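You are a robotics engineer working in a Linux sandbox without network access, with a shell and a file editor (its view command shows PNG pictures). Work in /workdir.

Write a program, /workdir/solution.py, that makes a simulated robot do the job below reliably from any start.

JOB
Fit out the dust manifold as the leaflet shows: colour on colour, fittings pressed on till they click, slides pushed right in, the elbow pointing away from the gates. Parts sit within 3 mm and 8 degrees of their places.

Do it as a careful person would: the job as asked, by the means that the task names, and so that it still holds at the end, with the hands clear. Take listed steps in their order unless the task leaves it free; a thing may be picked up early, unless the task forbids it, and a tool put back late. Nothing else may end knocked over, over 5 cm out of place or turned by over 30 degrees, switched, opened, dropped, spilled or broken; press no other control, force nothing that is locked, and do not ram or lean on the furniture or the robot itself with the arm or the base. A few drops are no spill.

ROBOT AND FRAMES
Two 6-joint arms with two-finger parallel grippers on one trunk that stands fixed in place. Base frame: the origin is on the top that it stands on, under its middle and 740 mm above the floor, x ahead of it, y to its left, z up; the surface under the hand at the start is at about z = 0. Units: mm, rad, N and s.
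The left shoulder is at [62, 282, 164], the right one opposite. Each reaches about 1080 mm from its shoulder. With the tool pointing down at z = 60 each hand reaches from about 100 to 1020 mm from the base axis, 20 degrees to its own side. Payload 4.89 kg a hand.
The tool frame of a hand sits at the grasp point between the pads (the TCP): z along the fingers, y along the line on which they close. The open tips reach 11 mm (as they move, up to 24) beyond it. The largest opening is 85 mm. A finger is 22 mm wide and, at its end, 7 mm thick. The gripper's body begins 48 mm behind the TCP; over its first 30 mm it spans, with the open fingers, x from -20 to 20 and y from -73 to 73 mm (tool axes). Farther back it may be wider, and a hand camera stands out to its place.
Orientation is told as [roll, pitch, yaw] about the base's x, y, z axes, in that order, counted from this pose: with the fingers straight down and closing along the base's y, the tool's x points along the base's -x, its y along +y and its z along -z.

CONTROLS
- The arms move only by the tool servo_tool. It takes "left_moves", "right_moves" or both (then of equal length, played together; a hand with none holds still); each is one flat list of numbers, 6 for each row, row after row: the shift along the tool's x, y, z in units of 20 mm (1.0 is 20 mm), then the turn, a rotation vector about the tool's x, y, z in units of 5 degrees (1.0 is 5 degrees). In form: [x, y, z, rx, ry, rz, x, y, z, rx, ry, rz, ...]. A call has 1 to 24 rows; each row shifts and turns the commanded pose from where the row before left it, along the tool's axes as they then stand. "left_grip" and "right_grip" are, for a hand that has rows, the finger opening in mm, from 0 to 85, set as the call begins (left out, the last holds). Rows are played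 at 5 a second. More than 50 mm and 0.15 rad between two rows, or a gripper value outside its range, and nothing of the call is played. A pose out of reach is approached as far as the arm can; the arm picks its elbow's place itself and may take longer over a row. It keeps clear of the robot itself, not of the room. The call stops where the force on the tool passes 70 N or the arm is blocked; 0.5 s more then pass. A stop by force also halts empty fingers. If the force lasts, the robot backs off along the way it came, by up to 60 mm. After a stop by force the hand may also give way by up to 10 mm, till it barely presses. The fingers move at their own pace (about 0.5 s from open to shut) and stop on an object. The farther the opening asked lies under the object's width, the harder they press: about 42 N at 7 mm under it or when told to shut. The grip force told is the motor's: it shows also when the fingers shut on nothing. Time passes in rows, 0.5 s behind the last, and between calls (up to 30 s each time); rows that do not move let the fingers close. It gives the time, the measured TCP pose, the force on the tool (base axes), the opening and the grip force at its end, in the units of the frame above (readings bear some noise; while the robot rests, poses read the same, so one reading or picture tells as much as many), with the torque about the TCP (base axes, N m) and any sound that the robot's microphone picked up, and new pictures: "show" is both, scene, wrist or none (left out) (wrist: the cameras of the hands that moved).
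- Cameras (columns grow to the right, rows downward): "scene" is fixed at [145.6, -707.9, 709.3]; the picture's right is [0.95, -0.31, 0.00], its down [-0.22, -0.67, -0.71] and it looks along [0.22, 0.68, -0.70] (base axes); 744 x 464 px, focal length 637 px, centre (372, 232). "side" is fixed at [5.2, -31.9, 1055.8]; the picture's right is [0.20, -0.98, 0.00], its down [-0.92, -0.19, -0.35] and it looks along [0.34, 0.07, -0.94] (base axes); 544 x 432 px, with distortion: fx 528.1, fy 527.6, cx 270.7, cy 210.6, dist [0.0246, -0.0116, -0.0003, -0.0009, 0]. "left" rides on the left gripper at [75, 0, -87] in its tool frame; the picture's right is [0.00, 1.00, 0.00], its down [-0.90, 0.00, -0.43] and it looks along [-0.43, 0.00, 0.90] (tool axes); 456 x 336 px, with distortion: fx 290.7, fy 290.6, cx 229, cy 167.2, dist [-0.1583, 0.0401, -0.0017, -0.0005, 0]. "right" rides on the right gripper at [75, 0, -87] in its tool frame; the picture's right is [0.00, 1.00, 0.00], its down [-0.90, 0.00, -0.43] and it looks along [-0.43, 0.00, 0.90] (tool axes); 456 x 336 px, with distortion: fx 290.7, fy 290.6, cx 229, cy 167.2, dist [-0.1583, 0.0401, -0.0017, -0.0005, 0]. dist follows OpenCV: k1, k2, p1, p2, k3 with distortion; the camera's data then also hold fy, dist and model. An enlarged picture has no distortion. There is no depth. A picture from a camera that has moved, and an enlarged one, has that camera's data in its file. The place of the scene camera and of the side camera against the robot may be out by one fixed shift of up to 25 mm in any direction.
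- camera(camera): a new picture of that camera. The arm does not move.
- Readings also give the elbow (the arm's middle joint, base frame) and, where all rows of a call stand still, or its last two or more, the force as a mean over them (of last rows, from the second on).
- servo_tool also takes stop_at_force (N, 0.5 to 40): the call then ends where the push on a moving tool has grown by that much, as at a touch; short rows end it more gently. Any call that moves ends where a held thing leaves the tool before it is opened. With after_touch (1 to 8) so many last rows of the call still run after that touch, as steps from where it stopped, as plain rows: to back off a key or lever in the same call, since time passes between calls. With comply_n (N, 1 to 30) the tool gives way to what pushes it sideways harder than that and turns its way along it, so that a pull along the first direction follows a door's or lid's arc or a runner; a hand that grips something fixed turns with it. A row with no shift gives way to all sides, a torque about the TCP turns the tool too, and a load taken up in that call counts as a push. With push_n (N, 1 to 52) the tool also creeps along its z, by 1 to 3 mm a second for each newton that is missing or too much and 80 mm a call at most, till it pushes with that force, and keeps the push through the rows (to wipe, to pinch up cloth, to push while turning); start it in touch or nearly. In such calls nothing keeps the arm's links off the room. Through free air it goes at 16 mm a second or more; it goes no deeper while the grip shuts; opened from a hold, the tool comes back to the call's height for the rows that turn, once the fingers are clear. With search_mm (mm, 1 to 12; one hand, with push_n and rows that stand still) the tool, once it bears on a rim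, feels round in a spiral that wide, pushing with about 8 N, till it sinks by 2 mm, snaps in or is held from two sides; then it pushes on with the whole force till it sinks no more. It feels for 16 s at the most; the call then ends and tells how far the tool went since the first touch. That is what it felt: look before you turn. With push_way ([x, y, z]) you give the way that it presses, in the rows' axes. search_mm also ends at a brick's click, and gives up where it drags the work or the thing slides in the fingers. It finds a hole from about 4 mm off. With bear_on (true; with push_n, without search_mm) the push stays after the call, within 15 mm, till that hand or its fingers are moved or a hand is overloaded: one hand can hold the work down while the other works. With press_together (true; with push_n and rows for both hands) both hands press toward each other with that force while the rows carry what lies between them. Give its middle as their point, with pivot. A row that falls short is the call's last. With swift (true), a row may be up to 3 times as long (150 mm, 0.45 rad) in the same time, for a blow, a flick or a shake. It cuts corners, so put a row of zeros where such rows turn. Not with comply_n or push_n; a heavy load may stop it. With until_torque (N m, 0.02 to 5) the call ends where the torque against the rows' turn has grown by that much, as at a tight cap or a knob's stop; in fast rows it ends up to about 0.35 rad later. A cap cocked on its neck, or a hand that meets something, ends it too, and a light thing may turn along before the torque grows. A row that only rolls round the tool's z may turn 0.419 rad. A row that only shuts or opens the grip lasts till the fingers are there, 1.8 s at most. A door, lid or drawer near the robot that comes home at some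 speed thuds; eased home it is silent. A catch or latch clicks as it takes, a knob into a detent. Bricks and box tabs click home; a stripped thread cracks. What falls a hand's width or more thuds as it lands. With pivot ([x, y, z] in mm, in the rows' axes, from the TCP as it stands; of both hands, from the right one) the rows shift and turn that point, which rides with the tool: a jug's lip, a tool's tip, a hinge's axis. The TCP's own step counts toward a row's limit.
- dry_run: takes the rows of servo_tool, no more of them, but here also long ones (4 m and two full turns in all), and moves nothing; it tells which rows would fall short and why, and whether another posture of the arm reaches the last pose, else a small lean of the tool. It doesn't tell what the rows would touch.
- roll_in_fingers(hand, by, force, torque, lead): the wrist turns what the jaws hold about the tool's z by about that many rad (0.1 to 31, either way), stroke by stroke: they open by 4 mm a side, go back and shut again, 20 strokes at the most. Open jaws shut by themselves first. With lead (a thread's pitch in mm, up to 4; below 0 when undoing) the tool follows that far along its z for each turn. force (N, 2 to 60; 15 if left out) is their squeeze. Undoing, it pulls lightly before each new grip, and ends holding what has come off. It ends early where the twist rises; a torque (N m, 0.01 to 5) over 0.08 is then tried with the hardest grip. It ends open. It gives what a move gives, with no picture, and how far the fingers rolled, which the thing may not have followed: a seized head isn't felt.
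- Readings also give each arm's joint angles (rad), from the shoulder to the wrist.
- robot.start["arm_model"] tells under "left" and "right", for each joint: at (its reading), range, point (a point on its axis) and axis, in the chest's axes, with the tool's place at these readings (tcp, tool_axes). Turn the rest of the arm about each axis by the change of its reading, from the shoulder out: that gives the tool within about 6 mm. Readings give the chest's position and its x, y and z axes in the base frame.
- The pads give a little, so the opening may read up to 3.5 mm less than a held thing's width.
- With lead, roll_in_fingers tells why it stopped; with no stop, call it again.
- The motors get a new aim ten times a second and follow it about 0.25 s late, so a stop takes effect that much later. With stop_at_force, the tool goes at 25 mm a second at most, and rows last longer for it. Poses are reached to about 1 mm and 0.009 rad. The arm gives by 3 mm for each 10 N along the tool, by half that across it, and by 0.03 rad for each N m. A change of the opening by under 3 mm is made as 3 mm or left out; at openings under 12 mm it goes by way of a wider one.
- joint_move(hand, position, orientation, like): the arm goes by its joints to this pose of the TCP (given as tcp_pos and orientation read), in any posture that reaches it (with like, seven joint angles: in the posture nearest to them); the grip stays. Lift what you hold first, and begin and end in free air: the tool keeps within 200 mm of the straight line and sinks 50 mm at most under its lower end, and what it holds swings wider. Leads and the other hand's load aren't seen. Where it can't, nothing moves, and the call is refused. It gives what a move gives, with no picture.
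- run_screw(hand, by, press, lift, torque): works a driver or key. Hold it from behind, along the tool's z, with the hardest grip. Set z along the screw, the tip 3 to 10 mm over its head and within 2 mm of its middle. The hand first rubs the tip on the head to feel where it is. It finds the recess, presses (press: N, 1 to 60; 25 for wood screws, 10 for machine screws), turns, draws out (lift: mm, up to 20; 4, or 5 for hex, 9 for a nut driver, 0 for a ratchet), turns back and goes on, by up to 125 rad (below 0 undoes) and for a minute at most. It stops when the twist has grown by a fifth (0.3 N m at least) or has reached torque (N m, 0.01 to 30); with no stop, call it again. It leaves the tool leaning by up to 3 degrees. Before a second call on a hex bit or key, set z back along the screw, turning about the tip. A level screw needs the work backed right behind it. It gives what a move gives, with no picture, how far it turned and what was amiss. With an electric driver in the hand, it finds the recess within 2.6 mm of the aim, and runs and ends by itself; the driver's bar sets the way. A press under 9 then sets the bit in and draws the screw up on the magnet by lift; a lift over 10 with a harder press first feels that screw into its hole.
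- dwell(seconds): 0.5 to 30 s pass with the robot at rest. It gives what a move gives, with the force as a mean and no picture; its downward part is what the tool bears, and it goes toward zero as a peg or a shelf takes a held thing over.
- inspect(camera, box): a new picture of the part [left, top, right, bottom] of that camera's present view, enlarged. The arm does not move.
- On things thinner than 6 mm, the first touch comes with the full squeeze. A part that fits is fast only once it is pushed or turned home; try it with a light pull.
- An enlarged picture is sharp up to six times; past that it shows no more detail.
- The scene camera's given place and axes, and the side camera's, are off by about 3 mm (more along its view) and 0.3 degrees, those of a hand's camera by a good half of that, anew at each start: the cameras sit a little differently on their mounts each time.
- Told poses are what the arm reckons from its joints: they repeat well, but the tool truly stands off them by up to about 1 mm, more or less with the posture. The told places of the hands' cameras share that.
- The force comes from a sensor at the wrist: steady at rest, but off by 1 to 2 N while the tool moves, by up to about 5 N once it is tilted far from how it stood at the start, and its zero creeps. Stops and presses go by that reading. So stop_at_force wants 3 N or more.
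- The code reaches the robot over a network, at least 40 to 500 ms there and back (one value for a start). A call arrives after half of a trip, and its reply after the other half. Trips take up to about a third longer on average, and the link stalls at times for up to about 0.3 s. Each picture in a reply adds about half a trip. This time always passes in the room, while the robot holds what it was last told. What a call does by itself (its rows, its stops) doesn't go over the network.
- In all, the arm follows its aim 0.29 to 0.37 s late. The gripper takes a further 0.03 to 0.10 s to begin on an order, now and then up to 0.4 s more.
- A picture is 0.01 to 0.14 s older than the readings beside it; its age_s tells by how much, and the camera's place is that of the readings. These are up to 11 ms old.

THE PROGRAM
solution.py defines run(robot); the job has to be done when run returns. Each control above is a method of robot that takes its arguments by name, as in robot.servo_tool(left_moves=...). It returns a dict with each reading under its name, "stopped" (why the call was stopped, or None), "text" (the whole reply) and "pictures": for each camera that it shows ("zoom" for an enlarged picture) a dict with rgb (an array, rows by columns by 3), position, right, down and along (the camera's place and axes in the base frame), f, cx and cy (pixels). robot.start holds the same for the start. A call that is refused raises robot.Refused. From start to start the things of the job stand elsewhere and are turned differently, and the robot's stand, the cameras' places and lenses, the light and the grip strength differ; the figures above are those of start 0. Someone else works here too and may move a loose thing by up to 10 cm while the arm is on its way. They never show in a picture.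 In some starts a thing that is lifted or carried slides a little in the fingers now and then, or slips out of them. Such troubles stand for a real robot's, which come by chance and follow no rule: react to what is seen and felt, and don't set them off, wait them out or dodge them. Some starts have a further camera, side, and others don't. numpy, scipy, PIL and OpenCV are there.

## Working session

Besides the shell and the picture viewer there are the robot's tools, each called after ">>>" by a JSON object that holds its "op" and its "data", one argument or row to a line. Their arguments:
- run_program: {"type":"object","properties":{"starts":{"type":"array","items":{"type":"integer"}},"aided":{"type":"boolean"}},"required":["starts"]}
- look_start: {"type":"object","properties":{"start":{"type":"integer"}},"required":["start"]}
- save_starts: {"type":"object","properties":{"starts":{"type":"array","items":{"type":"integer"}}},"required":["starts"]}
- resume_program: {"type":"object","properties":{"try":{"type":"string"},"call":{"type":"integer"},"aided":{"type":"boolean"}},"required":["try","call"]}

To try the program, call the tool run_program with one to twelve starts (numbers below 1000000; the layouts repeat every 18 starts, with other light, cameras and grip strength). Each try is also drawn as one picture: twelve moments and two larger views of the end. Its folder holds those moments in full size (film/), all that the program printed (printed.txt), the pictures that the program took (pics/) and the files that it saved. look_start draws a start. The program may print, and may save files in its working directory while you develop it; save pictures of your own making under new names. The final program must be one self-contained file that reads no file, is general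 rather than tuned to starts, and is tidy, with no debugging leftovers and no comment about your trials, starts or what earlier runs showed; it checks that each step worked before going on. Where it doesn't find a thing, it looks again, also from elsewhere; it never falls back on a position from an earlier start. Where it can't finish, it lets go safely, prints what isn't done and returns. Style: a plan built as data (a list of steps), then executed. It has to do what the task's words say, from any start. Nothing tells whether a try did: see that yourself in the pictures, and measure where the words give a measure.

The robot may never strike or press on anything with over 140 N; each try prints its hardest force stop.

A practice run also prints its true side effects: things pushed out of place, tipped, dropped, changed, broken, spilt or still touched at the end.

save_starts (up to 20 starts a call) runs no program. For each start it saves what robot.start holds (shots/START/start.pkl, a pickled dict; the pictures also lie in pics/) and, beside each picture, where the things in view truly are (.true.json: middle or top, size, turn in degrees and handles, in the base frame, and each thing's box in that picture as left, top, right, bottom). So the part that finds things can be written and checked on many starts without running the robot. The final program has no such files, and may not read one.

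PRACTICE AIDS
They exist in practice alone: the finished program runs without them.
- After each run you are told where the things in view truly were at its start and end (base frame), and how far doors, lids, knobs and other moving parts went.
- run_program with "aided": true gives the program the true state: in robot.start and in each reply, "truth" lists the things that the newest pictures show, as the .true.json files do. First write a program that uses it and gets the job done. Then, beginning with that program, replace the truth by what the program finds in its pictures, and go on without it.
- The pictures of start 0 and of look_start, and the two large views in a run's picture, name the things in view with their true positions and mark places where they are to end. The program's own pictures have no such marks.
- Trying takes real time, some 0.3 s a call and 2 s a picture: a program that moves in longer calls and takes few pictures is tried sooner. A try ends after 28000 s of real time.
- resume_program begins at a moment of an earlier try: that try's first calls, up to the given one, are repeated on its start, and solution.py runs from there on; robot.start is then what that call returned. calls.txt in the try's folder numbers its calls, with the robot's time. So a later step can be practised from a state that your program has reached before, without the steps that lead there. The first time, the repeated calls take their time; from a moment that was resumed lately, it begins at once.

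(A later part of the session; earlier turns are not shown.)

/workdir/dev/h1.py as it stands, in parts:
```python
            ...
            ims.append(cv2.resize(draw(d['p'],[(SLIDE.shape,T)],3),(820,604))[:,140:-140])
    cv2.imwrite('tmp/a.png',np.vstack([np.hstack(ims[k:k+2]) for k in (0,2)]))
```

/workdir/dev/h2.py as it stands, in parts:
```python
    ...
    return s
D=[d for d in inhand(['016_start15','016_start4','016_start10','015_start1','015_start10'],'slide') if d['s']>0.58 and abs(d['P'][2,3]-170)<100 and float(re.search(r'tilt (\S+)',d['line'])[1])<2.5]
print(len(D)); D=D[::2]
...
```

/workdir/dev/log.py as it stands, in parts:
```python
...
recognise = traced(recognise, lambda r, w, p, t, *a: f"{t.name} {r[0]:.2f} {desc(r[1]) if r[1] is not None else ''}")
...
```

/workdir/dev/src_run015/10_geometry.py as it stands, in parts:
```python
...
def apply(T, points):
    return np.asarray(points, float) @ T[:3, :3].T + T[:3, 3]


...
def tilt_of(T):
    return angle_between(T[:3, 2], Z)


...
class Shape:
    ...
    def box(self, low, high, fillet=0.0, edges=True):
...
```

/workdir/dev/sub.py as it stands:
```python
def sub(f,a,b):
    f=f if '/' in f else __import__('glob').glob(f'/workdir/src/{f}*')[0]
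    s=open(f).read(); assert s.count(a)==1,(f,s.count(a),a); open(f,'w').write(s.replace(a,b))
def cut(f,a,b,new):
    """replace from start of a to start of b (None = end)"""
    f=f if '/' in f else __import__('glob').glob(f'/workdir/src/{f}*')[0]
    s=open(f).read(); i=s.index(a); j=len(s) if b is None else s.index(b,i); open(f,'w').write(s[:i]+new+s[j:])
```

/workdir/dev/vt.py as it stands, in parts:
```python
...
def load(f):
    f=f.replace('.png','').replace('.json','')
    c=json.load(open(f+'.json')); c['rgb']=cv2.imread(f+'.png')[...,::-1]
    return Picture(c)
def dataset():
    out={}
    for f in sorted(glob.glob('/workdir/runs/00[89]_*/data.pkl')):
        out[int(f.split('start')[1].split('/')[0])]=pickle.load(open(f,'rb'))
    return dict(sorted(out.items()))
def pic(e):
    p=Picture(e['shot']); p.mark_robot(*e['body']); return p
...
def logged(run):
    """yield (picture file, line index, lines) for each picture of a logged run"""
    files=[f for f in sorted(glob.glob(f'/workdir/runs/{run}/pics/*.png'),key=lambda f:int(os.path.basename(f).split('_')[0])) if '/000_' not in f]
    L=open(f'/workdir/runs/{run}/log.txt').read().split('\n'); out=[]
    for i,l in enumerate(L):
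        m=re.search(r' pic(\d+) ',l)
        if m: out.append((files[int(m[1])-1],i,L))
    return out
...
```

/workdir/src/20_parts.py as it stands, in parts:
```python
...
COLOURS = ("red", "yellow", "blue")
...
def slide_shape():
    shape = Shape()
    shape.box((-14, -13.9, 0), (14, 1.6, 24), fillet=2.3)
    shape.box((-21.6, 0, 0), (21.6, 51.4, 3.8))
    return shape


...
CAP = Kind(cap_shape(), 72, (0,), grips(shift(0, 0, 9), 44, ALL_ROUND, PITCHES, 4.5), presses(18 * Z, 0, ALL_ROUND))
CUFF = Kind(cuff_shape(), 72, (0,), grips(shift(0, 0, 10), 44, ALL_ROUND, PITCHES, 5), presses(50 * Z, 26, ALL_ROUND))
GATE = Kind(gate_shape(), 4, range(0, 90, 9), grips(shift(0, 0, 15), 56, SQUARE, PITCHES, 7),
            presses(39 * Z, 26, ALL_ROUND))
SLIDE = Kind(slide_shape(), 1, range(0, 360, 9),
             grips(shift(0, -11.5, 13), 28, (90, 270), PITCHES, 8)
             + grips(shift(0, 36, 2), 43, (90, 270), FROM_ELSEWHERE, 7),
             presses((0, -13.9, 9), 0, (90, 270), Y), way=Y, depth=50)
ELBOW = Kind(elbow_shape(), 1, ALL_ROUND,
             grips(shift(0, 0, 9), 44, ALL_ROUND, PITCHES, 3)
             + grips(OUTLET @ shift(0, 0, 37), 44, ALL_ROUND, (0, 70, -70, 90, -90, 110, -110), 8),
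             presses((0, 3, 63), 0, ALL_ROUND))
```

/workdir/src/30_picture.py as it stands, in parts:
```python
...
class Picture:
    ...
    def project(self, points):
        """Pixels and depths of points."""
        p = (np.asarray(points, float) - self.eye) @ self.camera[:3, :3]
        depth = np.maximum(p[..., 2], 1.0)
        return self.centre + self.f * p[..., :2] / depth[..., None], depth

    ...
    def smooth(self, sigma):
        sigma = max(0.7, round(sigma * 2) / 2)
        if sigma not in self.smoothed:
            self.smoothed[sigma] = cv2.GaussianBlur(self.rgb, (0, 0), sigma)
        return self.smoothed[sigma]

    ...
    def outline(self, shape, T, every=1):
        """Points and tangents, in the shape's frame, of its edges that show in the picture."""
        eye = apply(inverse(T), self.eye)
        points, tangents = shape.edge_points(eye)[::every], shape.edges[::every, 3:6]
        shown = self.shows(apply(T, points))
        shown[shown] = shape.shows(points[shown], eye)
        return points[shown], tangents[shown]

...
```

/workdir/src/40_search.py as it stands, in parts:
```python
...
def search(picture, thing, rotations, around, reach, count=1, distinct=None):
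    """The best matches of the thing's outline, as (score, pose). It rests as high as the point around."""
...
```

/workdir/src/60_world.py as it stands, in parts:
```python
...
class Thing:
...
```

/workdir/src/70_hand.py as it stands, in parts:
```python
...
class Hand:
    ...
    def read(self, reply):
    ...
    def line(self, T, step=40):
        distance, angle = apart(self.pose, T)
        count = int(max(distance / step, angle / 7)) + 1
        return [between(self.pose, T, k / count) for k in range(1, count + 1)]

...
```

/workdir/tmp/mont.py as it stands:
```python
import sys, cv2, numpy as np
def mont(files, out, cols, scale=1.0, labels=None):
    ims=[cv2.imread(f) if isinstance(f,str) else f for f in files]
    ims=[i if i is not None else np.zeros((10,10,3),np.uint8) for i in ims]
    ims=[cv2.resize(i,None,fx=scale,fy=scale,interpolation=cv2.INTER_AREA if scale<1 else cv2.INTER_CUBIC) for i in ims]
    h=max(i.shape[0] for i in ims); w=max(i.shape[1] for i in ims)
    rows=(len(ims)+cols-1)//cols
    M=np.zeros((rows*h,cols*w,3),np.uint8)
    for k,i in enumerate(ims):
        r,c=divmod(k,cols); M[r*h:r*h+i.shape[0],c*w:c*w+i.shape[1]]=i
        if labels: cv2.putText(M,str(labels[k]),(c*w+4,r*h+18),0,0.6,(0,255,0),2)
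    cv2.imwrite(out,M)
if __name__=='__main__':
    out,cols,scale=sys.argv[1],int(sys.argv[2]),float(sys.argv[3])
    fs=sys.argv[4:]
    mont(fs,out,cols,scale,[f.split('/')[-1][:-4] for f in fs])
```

```bash
cd /workdir && export OMP_NUM_THREADS=1 OPENBLAS_NUM_THREADS=1 && grep -n "recognise: elbow 0.\(4[5-9]\|[5-9]\)" runs/016_start*/log.txt | cut -c6-110 | head -20; cat > dev/e9.py <<'E'
import sys; sys.path.insert(0,'dev')
from vt import *
ims=[]
for run in ('016_start4','016_start15'):
    for f,i,L in logged(run):
        for l in L[i+1:i+4]:
            if not l.startswith(' > recognise'): break
            if 'elbow' in l and re.search(r'elbow 0\.(4[7-9]|5)',l) and len(ims)<6:
                im=cv2.resize(cv2.imread(f),(410,302)); cv2.putText(im,run[4:]+l[20:26]+l[l.index('tilt')-1:-6],(3,15),0,.5,(0,255,0)); ims.append(im)
ims+=[ims[0]*0]*(6-len(ims))
cv2.imwrite('tmp/a.png',np.vstack([np.hstack(ims[k:k+3]) for k in (0,3)]))
E
python3 dev/e9.py
```

```text
016_start10/log.txt:67: > recognise: elbow 0.77 [ 400.3 -352.    37.9] yaw -16.0 tilt 116.3 (0.7s)
016_start10/log.txt:179: > recognise: elbow 0.69 [ 399.6 -354.3   35.8] yaw -14.4 tilt 115.7 (0.7s)
016_start10/log.txt:439: > recognise: elbow 0.49 [396.4 114.8 102.3] yaw -94.3 tilt 9.8 (0.7s)
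016_start10/log.txt:461: > recognise: elbow 0.51 [439.8 -42.7 106.7] yaw -12.6 tilt 92.3 (0.7s)
016_start10/log.txt:523: > recognise: elbow 0.53 [118.6 133.  104.5] yaw -72.9 tilt 84.6 (0.7s)
016_start10/log.txt:613: > recognise: elbow 0.49 [ 95.7 110.   68.7] yaw -9.9 tilt 70.0 (0.7s)
016_start10/log.txt:668: > recognise: elbow 0.50 [ 153.7 -213.9   53.1] yaw -179.2 tilt 84.6 (0.5s)
016_start10/log.txt:672: > recognise: elbow 0.45 [138.4 -29.4  65.7] yaw 88.9 tilt 18.8 (0.5s)
016_start10/log.txt:694: > recognise: elbow 0.51 [430.1 170.8 115.9] yaw 177.5 tilt 86.3 (0.8s)
016_start10/log.txt:792: > recognise: elbow 0.47 [ 167.5 -206.1   52.2] yaw -177.5 tilt 75.9 (0.6s)
016_start10/log.txt:854: > recognise: elbow 0.52 [423.6  48.7 108.2] yaw -97.2 tilt 73.6 (0.6s)
016_start10/log.txt:858: > recognise: elbow 0.46 [478.2  74.4  75.4] yaw 85.6 tilt 24.8 (0.7s)
016_start10/log.txt:862: > recognise: elbow 0.48 [370.1 172.4  50.9] yaw 7.2 tilt 79.6 (0.7s)
016_start10/log.txt:910: > recognise: elbow 0.46 [478.1  74.3  76.4] yaw 85.7 tilt 24.7 (0.8s)
016_start10/log.txt:914: > recognise: elbow 0.51 [425.8  46.2 101.3] yaw -94.9 tilt 73.6 (0.6s)
016_start10/log.txt:932: > recognise: elbow 0.49 [328.2 141.8 124.2] yaw 88.8 tilt 93.4 (0.7s)
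016_start10/log.txt:936: > recognise: elbow 0.45 [304.8 194.6  19.8] yaw -91.3 tilt 25.7 (0.8s)
016_start10/log.txt:944: > recognise: elbow 0.49 [328.3 142.4 122.8] yaw 88.8 tilt 93.4 (0.9s)
016_start10/log.txt:966: > recognise: elbow 0.48 [ 178.5 -272.7   56.2] yaw -1.1 tilt 93.8 (0.8s)
016_start10/log.txt:984: > recognise: elbow 0.46 [405.4 107.   89.8] yaw 3.3 tilt 30.2 (0.6s)
```

View /workdir/tmp/a.png

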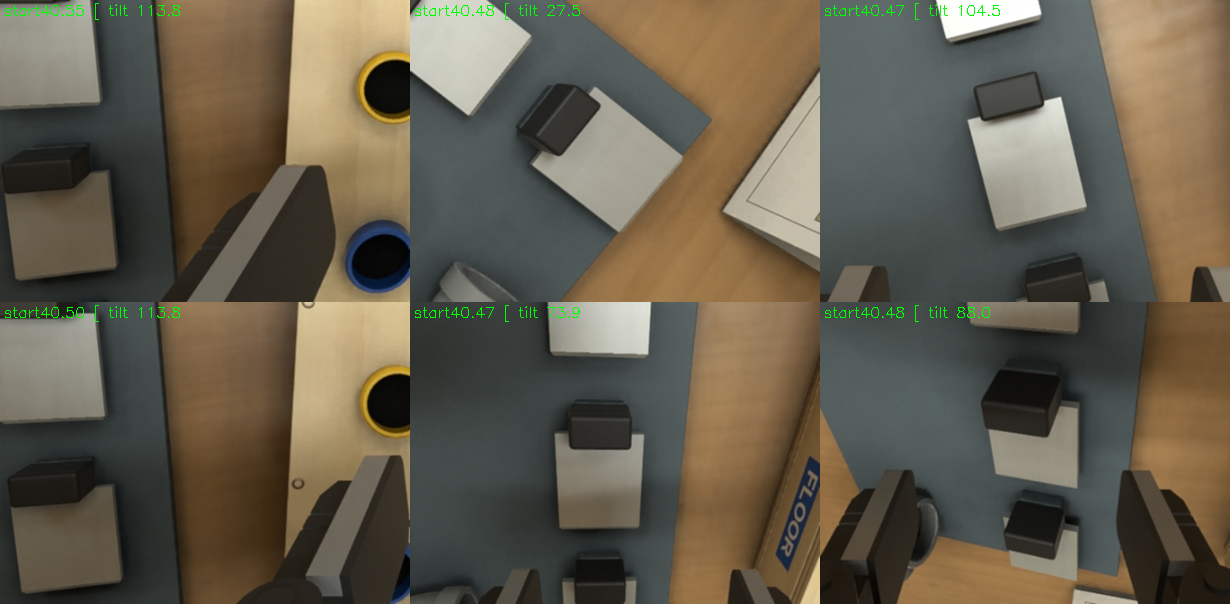

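```bash
cd /workdir && export OMP_NUM_THREADS=1 OPENBLAS_NUM_THREADS=1 && python3 - <<'E'
exec(open('/workdir/dev/sub.py').read())
sub('20','''    shape.box((-14, -13.9, 0), (14, 1.6, 24), fillet=2.3)
    shape.box((-21.6, 0, 0), (21.6, 51.4, 3.8))
''','''    shape.box((-13.9, -13.9, 0), (13.9, 1.6, 24), fillet=2.3)
    shape.box((-21.6, 0, 0), (21.6, 51.4, 3.8))
    shape.line((-20.2, 53.3, 2), (20.2, 53.3, 2))   # the bevelled tip
    shape.line((-13, 1.7, 3.9), (13, 1.7, 3.9))     # where blade and handle meet
''')
open('src/30_picture.py','a').write('''

def clutter(picture, shape, T):
    """Of the picture's edges within the shape's outline, the share that the shape does not explain."""
    pixels, depths = picture.project(apply(T, picture.outline(shape, T)[0]))
    if len(pixels) < 12:
        return 1.0
    per_mm = picture.f / np.median(depths)
    shades = np.uint8(np.clip(100 * np.log(picture.smooth(0.35 * per_mm) / 30 + 1), 0, 255))
    edges = (cv2.Canny(shades, 90 / per_mm, 180 / per_mm, L2gradient=True) > 0) & np.isinf(picture.screen)
    inside, explained = np.zeros((2, *edges.shape), np.uint8)
    cv2.fillConvexPoly(inside, cv2.convexHull(np.int32(pixels + 0.5)), 1)
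    for pixel in np.int32(pixels + 0.5):
        cv2.circle(explained, pixel, round(1.5 * per_mm), 1, -1)
    return np.sum(edges & (inside > explained)) / (np.sum(edges & (inside + explained > 0)) + 20 * per_mm)
''')
E
cat > dev/r1.py <<'E'
# candidate poses (true and false) for all labelled zooms -> tmp/r1_k.pkl
import sys; sys.path.insert(0,'dev')
from vt import *
KIND={'slide':SLIDE,'cap':CAP,'gate':GATE,'cuff':CUFF,'elbow':ELBOW}; NAME={v:k for k,v in KIND.items()}
class W:
    def things_distance(s,p,w): return p[...,2]
rng=np.random.default_rng(1); res=[]
for k,d in list(dataset().items())[int(sys.argv[1])::2]:
    for j,e in enumerate(d):
        if e['tag']!='zoom': continue
        t=e['thing']; n=t['name']; kind=KIND[n.split()[-1]]; col=n.split()[0] if n.split()[0] in COLOURS else 'grey'
        if col!='grey' and j%3: continue
        p=pic(e); c=np.array(t['centre'],float)
        for K in ([GATE,CUFF] if col!='grey' else [SLIDE,CAP,ELBOW]):
          for tum in ((True,) if K is ELBOW else (False,True) if K is not kind else (False,)):
            s,T=recognise(W(),p,Thing('x',K,col,tumbled=tum),np.r_[c[:2]+rng.uniform(-8,8,2),6])
            if T is None: continue
            err=np.linalg.norm(apply(T,K.middle)[:2]-c[:2])
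            other=[u for u in e['truth'] if u['name'].endswith(NAME[K]) and np.linalg.norm(apply(T,K.middle)[:2]-u['centre'][:2])<14]
            res.append(dict(k=k,j=j,K=NAME[K],true=K is kind,other=bool(other),s=s,T=T,err=err,dt=abs(tilt_of(T)-t['tilt'])))
pickle.dump(res,open(f'tmp/r1_{sys.argv[1]}.pkl','wb'))
E
(python3 dev/r1.py 0 & python3 dev/r1.py 1; wait); cat > dev/r2.py <<'E'
import sys; sys.path.insert(0,'dev')
from vt import *
KIND={'slide':SLIDE,'cap':CAP,'gate':GATE,'cuff':CUFF,'elbow':ELBOW}
R=sum((pickle.load(open(f'tmp/r1_{k}.pkl','rb')) for k in (0,1)),[]); D=dataset()
for r in R: r['c']=clutter(pic(D[r['k']][r['j']]),KIND[r['K']].shape,r['T'])
P=lambda v,q:np.percentile(v,q).round(2) if len(v) else None
for K in KIND:
    good=[r for r in R if r['K']==K and r['true'] and r['err']<14 and r['dt']<10]; bad=[r for r in R if r['K']==K and not r['true'] and not r['other']]
    wrong=[r for r in R if r['K']==K and r['true'] and not (r['err']<14 and r['dt']<10)]
    top=sorted(bad,key=lambda r:-r['s'])[:15]
    print(K,len(good),'good s',P([r['s'] for r in good],[0,10,50]),'c',P([r['c'] for r in good],[50,90,100]),'| false s',P([r['s'] for r in top],[0,50,100]),'c',P([r['c'] for r in top],[0,20,50]),'| wrong',[(r['k'],r['j'],round(r['s'],2),round(r['c'],2),round(r['dt'])) for r in wrong][:12])
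E
python3 dev/r2.py | sed 's/np.float64//g'
```

```text
slide 70 good s [0.56 0.71 0.82] c [0.12 0.15 0.24] | false s [0.32 0.34 0.43] c [0.25 0.26 0.45] | wrong []
cap 49 good s [0.54 0.58 0.73] c [0.01 0.05 0.09] | false s [0.53 0.56 0.61] c [0. 0. 0.] | wrong [(0, 9, (0.7), (0.0), 11), (15, 21, (0.7), (0.07), 16)]
gate 21 good s [0.69 0.75 0.8 ] c [0.06 0.22 0.28] | false s [0.22 0.26 0.35] c [0.29 0.34 0.35] | wrong []
cuff 19 good s [0.54 0.57 0.64] c [0.02 0.06 0.07] | false s [0.26 0.28 0.33] c [0.1  0.17 0.23] | wrong []
elbow 25 good s [0.45 0.62 0.68] c [0.02 0.08 0.27] | false s [0.55 0.56 0.58] c [0.34 0.38 0.4 ] | wrong []
```

```bash
cd /workdir && ls && wc -l src/* dev/* 2>/dev/null
```

```text
dev
pics
runs
shots
solution.py
src
start0
tmp
     15 src/00_head.py
    220 src/10_geometry.py
    202 src/20_parts.py
    170 src/30_picture.py
    155 src/40_search.py
     91 src/50_arm.py
    177 src/60_world.py
    190 src/70_hand.py
    179 src/75_find.py
    153 src/80_fetch.py
    192 src/85_fit.py
    117 src/90_job.py
      9 dev/b1.py
      4 dev/build.sh
     24 dev/bundle.py
     12 dev/c1.py
     11 dev/c2.py
      7 dev/c3.py
     23 dev/e1.py
     23 dev/e2.py
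     37 dev/e3.py
     33 dev/e4.py
     11 dev/e9.py
     25 dev/fake.py
     26 dev/h1.py
     32 dev/h2.py
     50 dev/log.py
      7 dev/m1.py
      4 dev/m2.py
      6 dev/m3.py
     81 dev/m4.py
     34 dev/m5.py
     25 dev/m6.py
     14 dev/m7.py
     38 dev/m8.py
     21 dev/r1.py
     11 dev/r2.py
     23 dev/s1.py
     23 dev/s2.py
     19 dev/s3.py
     13 dev/s4.py
     23 dev/s5.py
     13 dev/s6.py
     16 dev/s7.py
   1718 dev/sol_run015.py
      0 dev/src_run015
      7 dev/sub.py
      9 dev/t1.py
      8 dev/t2.py
     14 dev/tri.py
     21 dev/v1.py
     43 dev/vt.py
     13 dev/weak.py
     88 dev/xlib.py
   4480 total
```

```bash
cd /workdir && cat src/00_head.py src/10_geometry.py src/20_parts.py
```

```text
"""Fit out the dust manifold: caps, elbow, gates, slides and cuffs, in the leaflet's order.

The hand cameras find each thing by its colour, then by fitting its shape to the edges in an
enlarged picture. Ball models of both arms choose the hand, the grip and the way through the air.
A held part and its place are measured from one camera pose, so the camera's errors cancel.
Each step is checked by sound, feel and sight, and is tried again if it did not work.
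"""
import itertools
from dataclasses import dataclass, field

import cv2
import numpy as np
from scipy.sparse.csgraph import dijkstra
from scipy.spatial.distance import cdist
from scipy.spatial.transform import Rotation


# ======================================================================================
# Geometry. A pose is a 4 x 4 matrix; lengths are in mm, named angles in degrees.
# ======================================================================================

X, Y, Z = np.eye(3)
HERE = np.eye(4)
TOOL_DOWN = np.diag([-1.0, 1.0, -1.0, 1.0])


def unit(v):
    v = np.asarray(v, float)
    return v / np.maximum(np.linalg.norm(v, axis=-1, keepdims=True), 1e-9)


def pose(rotation=None, at=(0, 0, 0)):
    T = np.eye(4)
    if rotation is not None:
        T[:3, :3] = rotation
    T[:3, 3] = at
    return T


def shift(*by):
    return pose(at=np.ravel(by))


def twist(rotvec):
    return cv2.Rodrigues(np.asarray(rotvec, float))[0]


def rotvec_of(R):
    return Rotation.from_matrix(R[:3, :3]).as_rotvec()


def turn(axis, degrees):
    return pose(twist(unit(axis) * np.radians(degrees)))


def inverse(T):
    return pose(T[:3, :3].T, -T[:3, :3].T @ T[:3, 3])


def apply(T, points):
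    return np.asarray(points, float) @ T[:3, :3].T + T[:3, 3]


def angle_between(a, b):
    return np.degrees(np.arccos(np.clip(unit(a) @ unit(b), -1, 1)))


def tilt_of(T):
    return angle_between(T[:3, 2], Z)


def swing(a, b):
    """The smallest turn that takes direction a to direction b."""
    axis = np.cross(a, b)
    if np.linalg.norm(axis) < 1e-9:
        axis = np.cross(a, X if abs(unit(a)[0]) < 0.9 else Y)
    return turn(axis, angle_between(a, b))


def about(point, T):
    """The turn T, made about a point in place of the origin."""
    return shift(point) @ T @ shift(-np.asarray(point, float))


def between(A, B, share):
    R = A[:3, :3] @ twist(share * rotvec_of(A[:3, :3].T @ B[:3, :3]))
    return pose(R, A[:3, 3] + share * (B[:3, 3] - A[:3, 3]))


def apart(A, B):
    """Distance (mm) and angle (degrees) between two poses."""
    return (np.linalg.norm(A[:3, 3] - B[:3, 3]),
            np.degrees(np.linalg.norm(rotvec_of(A[:3, :3].T @ B[:3, :3]))))


def heading(v):
    return np.degrees(np.arctan2(v[1], v[0]))


def directions(count):
    """Unit vectors spread evenly over the sphere."""
    k = np.arange(count) + 0.5
    z, a = 1 - 2 * k / count, k * np.pi * (3 - np.sqrt(5))
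    r = np.sqrt(1 - z * z)
    return np.stack([r * np.cos(a), r * np.sin(a), z], 1)


def spread(points, count):
    """Indices of so many points that lie far from each other."""
    chosen, gaps = [], np.linalg.norm(points - points.mean(0), axis=1)
    for _ in range(count):
        chosen.append(np.argmax(gaps))
        gaps = np.minimum(gaps if len(chosen) > 1 else np.inf, np.linalg.norm(points - points[chosen[-1]], axis=1))
    return chosen


def corner_distance(*excess):
    """Signed distance to a solid, from how far a point lies beyond each pair of its faces."""
    outside = np.sqrt(sum(np.maximum(e, 0) ** 2 for e in excess))
    return outside + np.minimum(np.maximum.reduce(excess), 0)


def box_distance(points, low, high, fillet=0.0):
    low, high = np.asarray(low, np.float32), np.asarray(high, np.float32)
    excess = np.abs(points - (low + high) / 2) - ((high - low) / 2 - fillet)
    return corner_distance(excess[..., 0], excess[..., 1], excess[..., 2]) - fillet


def rod_distance(points, a, b, radius):
    a, along = np.asarray(a, float), np.asarray(b, float) - a
    share = np.clip(np.sum((points - a) * along, -1) / np.sum(along * along, -1), 0, 1)
    return np.linalg.norm(points - a - share[..., None] * along, axis=-1) - radius


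class Shape:
    """A rigid thing: solids give its distance field, edge samples give its look in a picture.

    An edge sample is a point, a tangent and a radius. With a radius it stands for a piece of
    a round surface, whose outline lies that far to the side of the point, wherever one looks from.
    """

    def __init__(self, spacing=2.0):
        self.spacing = spacing
        self.solids, self.hollows = [], []
        self.edges = np.zeros((0, 7))

    def add_edges(self, points, tangents, radius=0.0):
        for r in (radius, -radius) if radius else (0,):
            rows = np.column_stack([points, unit(tangents), np.full(len(points), r)])
            self.edges = np.vstack([self.edges, rows])

    def line(self, a, b, radius=0.0):
        a, b = np.asarray(a, float), np.asarray(b, float)
        count = max(1, round(np.linalg.norm(b - a) / self.spacing))
        points = a + (np.arange(count)[:, None] + 0.5) / count * (b - a)
        self.add_edges(points, np.tile(b - a, (count, 1)), radius)

    def loop(self, corners):
        for a, b in zip(corners, corners[1:] + corners[:1]):
            self.line(a, b)

    def ring(self, radius, z, frame=HERE, thickness=0.0, arc=360):
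        count = max(6, round(np.radians(arc) * (radius + thickness) / self.spacing))
        a = (np.arange(count) + 0.5) / count * np.radians(arc)
        points = np.stack([radius * np.cos(a), radius * np.sin(a), np.full(count, z)], 1)
        tangents = np.stack([-np.sin(a), np.cos(a), 0 * a], 1)
        self.add_edges(apply(frame, points), tangents @ frame[:3, :3].T, thickness)

    def box(self, low, high, fillet=0.0, edges=True):
        self.solids.append(lambda p: box_distance(p, low, high, fillet))
        ends = np.array([low, high], float) + [[fillet], [-fillet]]
        for axis, i, j in itertools.product(range(3), range(2), range(2)) if edges else ():
            a, b = ends.copy()
            for other, end in (((axis + 1) % 3, i), ((axis + 2) % 3, j)):
                a[other] = b[other] = ends[end, other]
            self.line(a, b, fillet)

    def lathe(self, profile, frame=HERE, hollow=False, plain=()):
        """A round solid or bore along z, from (radius, z) pairs; plain pairs show no edge."""
        back = inverse(frame).astype(np.float32)
        radii, heights = np.array(profile, float).T
        middle, half = (heights[-1] + heights[0]) / 2, (heights[-1] - heights[0]) / 2 + 0.3 * hollow
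        rising = heights + 1e-3 * np.arange(len(heights))

        def distance(p):
            p = p @ back[:3, :3].T + back[:3, 3]
            return corner_distance(np.hypot(p[..., 0], p[..., 1]) - np.interp(p[..., 2], rising, radii),
                                   np.abs(p[..., 2] - middle) - half)

        (self.hollows if hollow else self.solids).append(distance)
        for k, (radius, z) in enumerate(profile):
            if k not in plain:
                self.ring(radius, z, frame)
            if k and not hollow and radius == radii[k - 1]:
                self.line(*apply(frame, [heights[k - 1] * Z, z * Z]), radius)

    def bend(self, radius, thickness, frame):
        """A quarter of a ring of round section, from the frame's x axis to its y axis."""
        back = inverse(frame).astype(np.float32)

        def distance(p):
            p = p @ back[:3, :3].T + back[:3, 3]
            tube = np.hypot(np.hypot(p[..., 0], p[..., 1]) - radius, p[..., 2]) - thickness
            return corner_distance(tube, -p[..., 0] - 1, -p[..., 1] - 1)

        self.solids.append(distance)
        self.ring(radius, 0, frame, thickness, arc=90)

    def distance(self, points, filled=False):
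        """Signed distance to the surface; filled leaves the bores out."""
        points = np.asarray(points, np.float32)
        d = np.minimum.reduce([solid(points) for solid in self.solids])
        for hollow in () if filled else self.hollows:
            d = np.maximum(d, -hollow(points))
        return d

    def edge_points(self, eye):
        """Where the edge samples lie when seen from eye (in the shape's frame)."""
        centres, tangents, radii = np.split(self.edges, [3, 6], axis=1)
        sight = eye - centres
        sight -= tangents * np.sum(sight * tangents, 1, keepdims=True)
        lean = np.clip(np.abs(radii) / np.linalg.norm(sight, axis=1, keepdims=True), 0, 1)
        return (centres + radii * np.sqrt(1 - lean ** 2) * unit(np.cross(tangents, sight))
                + np.abs(radii) * lean * unit(sight))

    def shows(self, points, eye):
        """Which points are not hidden from eye by the shape itself."""
        steps = np.array([0.4, 1, 2, 3.5, 5.5, 8, 11, 15, 19, 24, 29, 35, 42, 50, 60, 72])
        lines = points[:, None] + unit(eye - points)[:, None] * steps[:, None]
        return self.distance(lines).min(1) > -0.1

    def surface(self, count=80):
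        """So many points that are spread over the edges and round surfaces."""
        points = np.vstack([self.edge_points(1000 * view) for view in directions(12)])
        return points[spread(points, count)]


# ======================================================================================
# The parts. Each frame has its origin under the part's middle and z up, as it is fitted;
# y points from the manifold's front (the gates' slots) to its back (the elbow's outlet).
# ======================================================================================

BASE_TOP = 62
COLOURS = ("red", "yellow", "blue")
SPIGOT_X = (-90, 0, 90)
FRONT_ROW, BACK_ROW = -36, 48
OUTLET = shift(0, 0, 47) @ turn(X, -90)
LEAFLET_FACE = turn(X, 60)


def add_spigot(shape, *at):
    shape.lathe([(18, 0), (18, 10.6), (16.8, 12)], shift(at), plain=(2,))
    shape.lathe([(15, 0.4), (15, 12)], shift(at), hollow=True)


def base_shape():
    shape = Shape(3.0)
    shape.box((-149.7, -84.8, 0), (149.7, 84.8, BASE_TOP))
    for x in SPIGOT_X:
        add_spigot(shape, x, FRONT_ROW, BASE_TOP)
        add_spigot(shape, x, BACK_ROW, BASE_TOP)
        shape.box((x - 24.2, -6.8, BASE_TOP), (x + 24.2, 0.2, BASE_TOP + 5.6))
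    return shape


def gate_shape():
    shape = Shape()
    shape.box((-27.9, -27.9, 0), (27.9, 27.9, 26.6))
    add_spigot(shape, 0, 0, 27)
    shape.lathe([(18.4, 0), (18.4, 14)], hollow=True, plain=(1,))
    for x, y in itertools.product((-22.85, 22.85), repeat=2):
        shape.ring(2.4, 27.7, shift(x, y, 0))
    return shape


def cap_shape():
    shape = Shape()
    shape.lathe([(21.9, 0), (21.9, 16.5), (21.4, 17.4), (20, 18)], plain=(1, 3))
    shape.lathe([(18.4, 0), (18.4, 14)], hollow=True, plain=(1,))
    return shape


def cuff_shape():
    shape = Shape()
    barbs = [corner for z in (26, 32, 38, 44) for corner in ((19, z), (17.5, z + 6))]
    shape.lathe([(22, 0), (22, 19.4), (17, 24)] + barbs, plain=(2, 4, 6, 8))
    shape.lathe([(18.4, 0), (18.4, 19), (15, 23), (15, 50)], hollow=True, plain=(1, 2))
    return shape


def elbow_shape():
    shape = Shape()
    shape.lathe([(21.9, 0), (21.9, 19.1)])
    shape.lathe([(19.45, 19.1), (19.45, 22.6)], plain=(1,))
    shape.bend(24.4, 19.45, pose(np.array([-Y, Z, -X]).T, (0, 24.4, 22.6)))
    shape.lathe([(19.45, 24.4), (19.45, 32.2)], OUTLET, plain=(0,))
    shape.lathe([(21.9, 32.2), (21.9, 43.6)], OUTLET)
    shape.lathe([(18.2, 0), (18.2, 14)], hollow=True, plain=(1,))
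    shape.lathe([(17.4, 30), (17.4, 43.6)], OUTLET, hollow=True, plain=(0,))
    return shape


def slide_shape():
    shape = Shape()
    shape.box((-13.9, -13.9, 0), (13.9, 1.6, 24), fillet=2.3)
    shape.box((-21.6, 0, 0), (21.6, 51.4, 3.8))
    shape.line((-20.2, 53.3, 2), (20.2, 53.3, 2))   # the bevelled tip
    shape.line((-13, 1.7, 3.9), (13, 1.7, 3.9))     # where blade and handle meet
    return shape


def leaflet_shape():
    """The sheet's outline, with its origin at the middle of its foot, and an ample wedge for its stand."""
    shape = Shape(8.0)
    shape.loop(list(apply(LEAFLET_FACE, [(-210, 0, 0), (210, 0, 0), (210, 306, 0), (-210, 306, 0)])))
    shape.solids.append(lambda p: np.maximum(box_distance(p, (-214, -4, -50), (214, 195, 269)),
                                             p @ LEAFLET_FACE[:3, 2] - 4))
    return shape


def tip_depth(gap):
    """How far the finger tips reach beyond the TCP at an opening."""
    return float(np.interp(gap, [0, 26, 44, 60, 72, 85], [24.8, 24.3, 22.5, 19.5, 16, 11]))


def gripper_balls(gap):
    """The gripper as rows of x, y, z, radius in the tool frame, the fingers first."""
    tip, half = tip_depth(gap), gap / 2
    pads, links = [], []
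    for s in (-1, 1):
        pads += [(x, s * (half + 3.3), tip - 3.3, 3.3) for x in (-7.7, 0, 7.7)]
        pads += [(x, s * (half + 6.5), tip - back, 6.5) for x in (-4.5, 4.5) for back in (12, 20, 28, 36)]
        for x, t in itertools.product((-1, 1), np.linspace(0, 1, 4)):
            links.append((x * (8 + 5 * t), s * ((half + 7) * (1 - t) + 13 * t), (tip - 45) * (1 - t) - 82 * t, 6.5))
            links.append((x * 8, s * ((half + 25) * (1 - t) + 63 * t), tip - 53 - 46 * t, 8))
    body = [(0, y, -69, 20) for y in (-20, 0, 20)] + [(0, 0, z, 39) for z in (-105, -135)]
    camera_and_plug = [(83, 0, -100, 21), (55, 0, -113, 12), (-44, 0, -96, 17), (-44, 0, -112, 17)]
    return np.array(pads + links + body + camera_and_plug, float)


@dataclass(eq=False)
class Grip:
    pose: np.ndarray   # of the tool, in the part's frame
    width: float
    pitch: float       # 0 from above, 90 from the side, 180 from below

    @property
    def opening(self):
        return self.width + 13


def grips(frame, width, spins, pitches, reach):
    """Grips across the frame's origin. From above, the tips' corners get no deeper than reach."""
    found = []
    for spin_by, pitch in itertools.product(spins, pitches):
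        a = np.radians(pitch)
        depth = (reach - 11 * abs(np.sin(a))) / np.cos(a) if abs(pitch) < 50 else 7
        T = frame @ turn(Z, spin_by) @ turn(Y, pitch) @ TOOL_DOWN @ shift(0, 0, depth - tip_depth(width))
        found.append(Grip(T, width, tilt_of(T @ TOOL_DOWN)))
    return found


def presses(point, gap, spins, way=-Z):
    """Finger poses in which the tips' foremost edge, as they push along way, touches a point."""
    found = []
    for spin_by, pitch in itertools.product(spins, FROM_ABOVE):
        R = turn(Z, spin_by) @ turn(Y, pitch) @ TOOL_DOWN
        if way @ R[:3, 2] > -0.01:
            edge = 11 * np.sign(np.round(way @ R[:3, 0], 2))
            found.append(Grip(shift(point) @ R @ shift(-edge, 0, -tip_depth(gap)), gap, abs(pitch)))
    return found


class Kind:
    """What things of one kind share.

    One looks the same at symmetry turns about its z axis, and is looked for at the given spins.
    It goes into its place along way, over the last depth mm.
    """

    def __init__(self, shape, symmetry, spins, all_grips=(), all_presses=(), way=-Z, depth=12):
        self.shape, self.spins, self.round = shape, spins, symmetry > 4
        self.turns = np.array([turn(Z, 360 * k / symmetry) for k in range(symmetry)])
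        self.points = shape.surface()
        self.middle = (self.points.min(0) + self.points.max(0)) / 2
        self.radius = np.linalg.norm(self.points - self.middle, axis=1).max()
        self.grips = [grip for grip in all_grips if self.closes_freely(grip)]
        self.presses, self.way, self.depth = all_presses, way, depth
        self.templates = {}

    def closes_freely(self, grip):
        balls = gripper_balls(grip.width + 4)
        return np.min(self.shape.distance(apply(grip.pose, balls[:, :3]), filled=True) - balls[:, 3]) > 1

    def aligned(self, T, like):
        """Of the poses that look the same as T, the one that is turned least against another."""
        poses = T @ self.turns
        return poses[np.argmax(np.sum(poses[:, :3, :3] * like[:3, :3], (1, 2)))]

    def difference(self, A, B):
        """How far, on average, the points of the thing lie apart in two poses."""
        return np.linalg.norm(apply(A, self.points) - apply(self.aligned(B, A), self.points), axis=1).mean()

    def far_apart(self, A, B):
        return np.linalg.norm(apply(A - B, self.middle)) > 30

    def template(self, view):
        """Points and tangents, side by side, of the outline as seen from VIEWS[view]."""
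        if view not in self.templates:
            eye = self.middle + 350 * VIEWS[view]
            points, tangents = self.shape.edge_points(eye), self.shape.edges[:, 3:6]
            across = np.cross(tangents, VIEWS[view])
            shown = np.flatnonzero(self.shape.shows(points, eye) & (np.linalg.norm(across, axis=1) > 0.3))
            flat = np.hstack([np.cross(points, VIEWS[view]), 6 * np.abs(unit(across))])
            self.templates[view] = np.hstack([points, tangents])[shown[spread(flat[shown], 56)]]
        return self.templates[view]


VIEWS = directions(300)
ALL_ROUND, SQUARE = range(0, 360, 15), range(0, 360, 90)
FROM_ABOVE, FROM_ELSEWHERE = (0, 15, -15, 30, -30), (70, -70, 90, -90, 110, -110, 150, -150, 180)
PITCHES = FROM_ABOVE + FROM_ELSEWHERE

BASE = Kind(base_shape(), 1, range(0, 360, 3))
LEAFLET = Kind(leaflet_shape(), 1, np.arange(-100, -79, 1.5))
CAP = Kind(cap_shape(), 72, (0,), grips(shift(0, 0, 9), 44, ALL_ROUND, PITCHES, 4.5), presses(18 * Z, 0, ALL_ROUND))
CUFF = Kind(cuff_shape(), 72, (0,), grips(shift(0, 0, 10), 44, ALL_ROUND, PITCHES, 5), presses(50 * Z, 26, ALL_ROUND))
GATE = Kind(gate_shape(), 4, range(0, 90, 9), grips(shift(0, 0, 15), 56, SQUARE, PITCHES, 7),
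            presses(39 * Z, 26, ALL_ROUND))
SLIDE = Kind(slide_shape(), 1, range(0, 360, 9),
             grips(shift(0, -11.5, 13), 28, (90, 270), PITCHES, 8)
             + grips(shift(0, 36, 2), 43, (90, 270), FROM_ELSEWHERE, 7),
             presses((0, -13.9, 9), 0, (90, 270), Y), way=Y, depth=50)
ELBOW = Kind(elbow_shape(), 1, ALL_ROUND,
             grips(shift(0, 0, 9), 44, ALL_ROUND, PITCHES, 3)
             + grips(OUTLET @ shift(0, 0, 37), 44, ALL_ROUND, (0, 70, -70, 90, -90, 110, -110), 8),
             presses((0, 3, 63), 0, ALL_ROUND))
```

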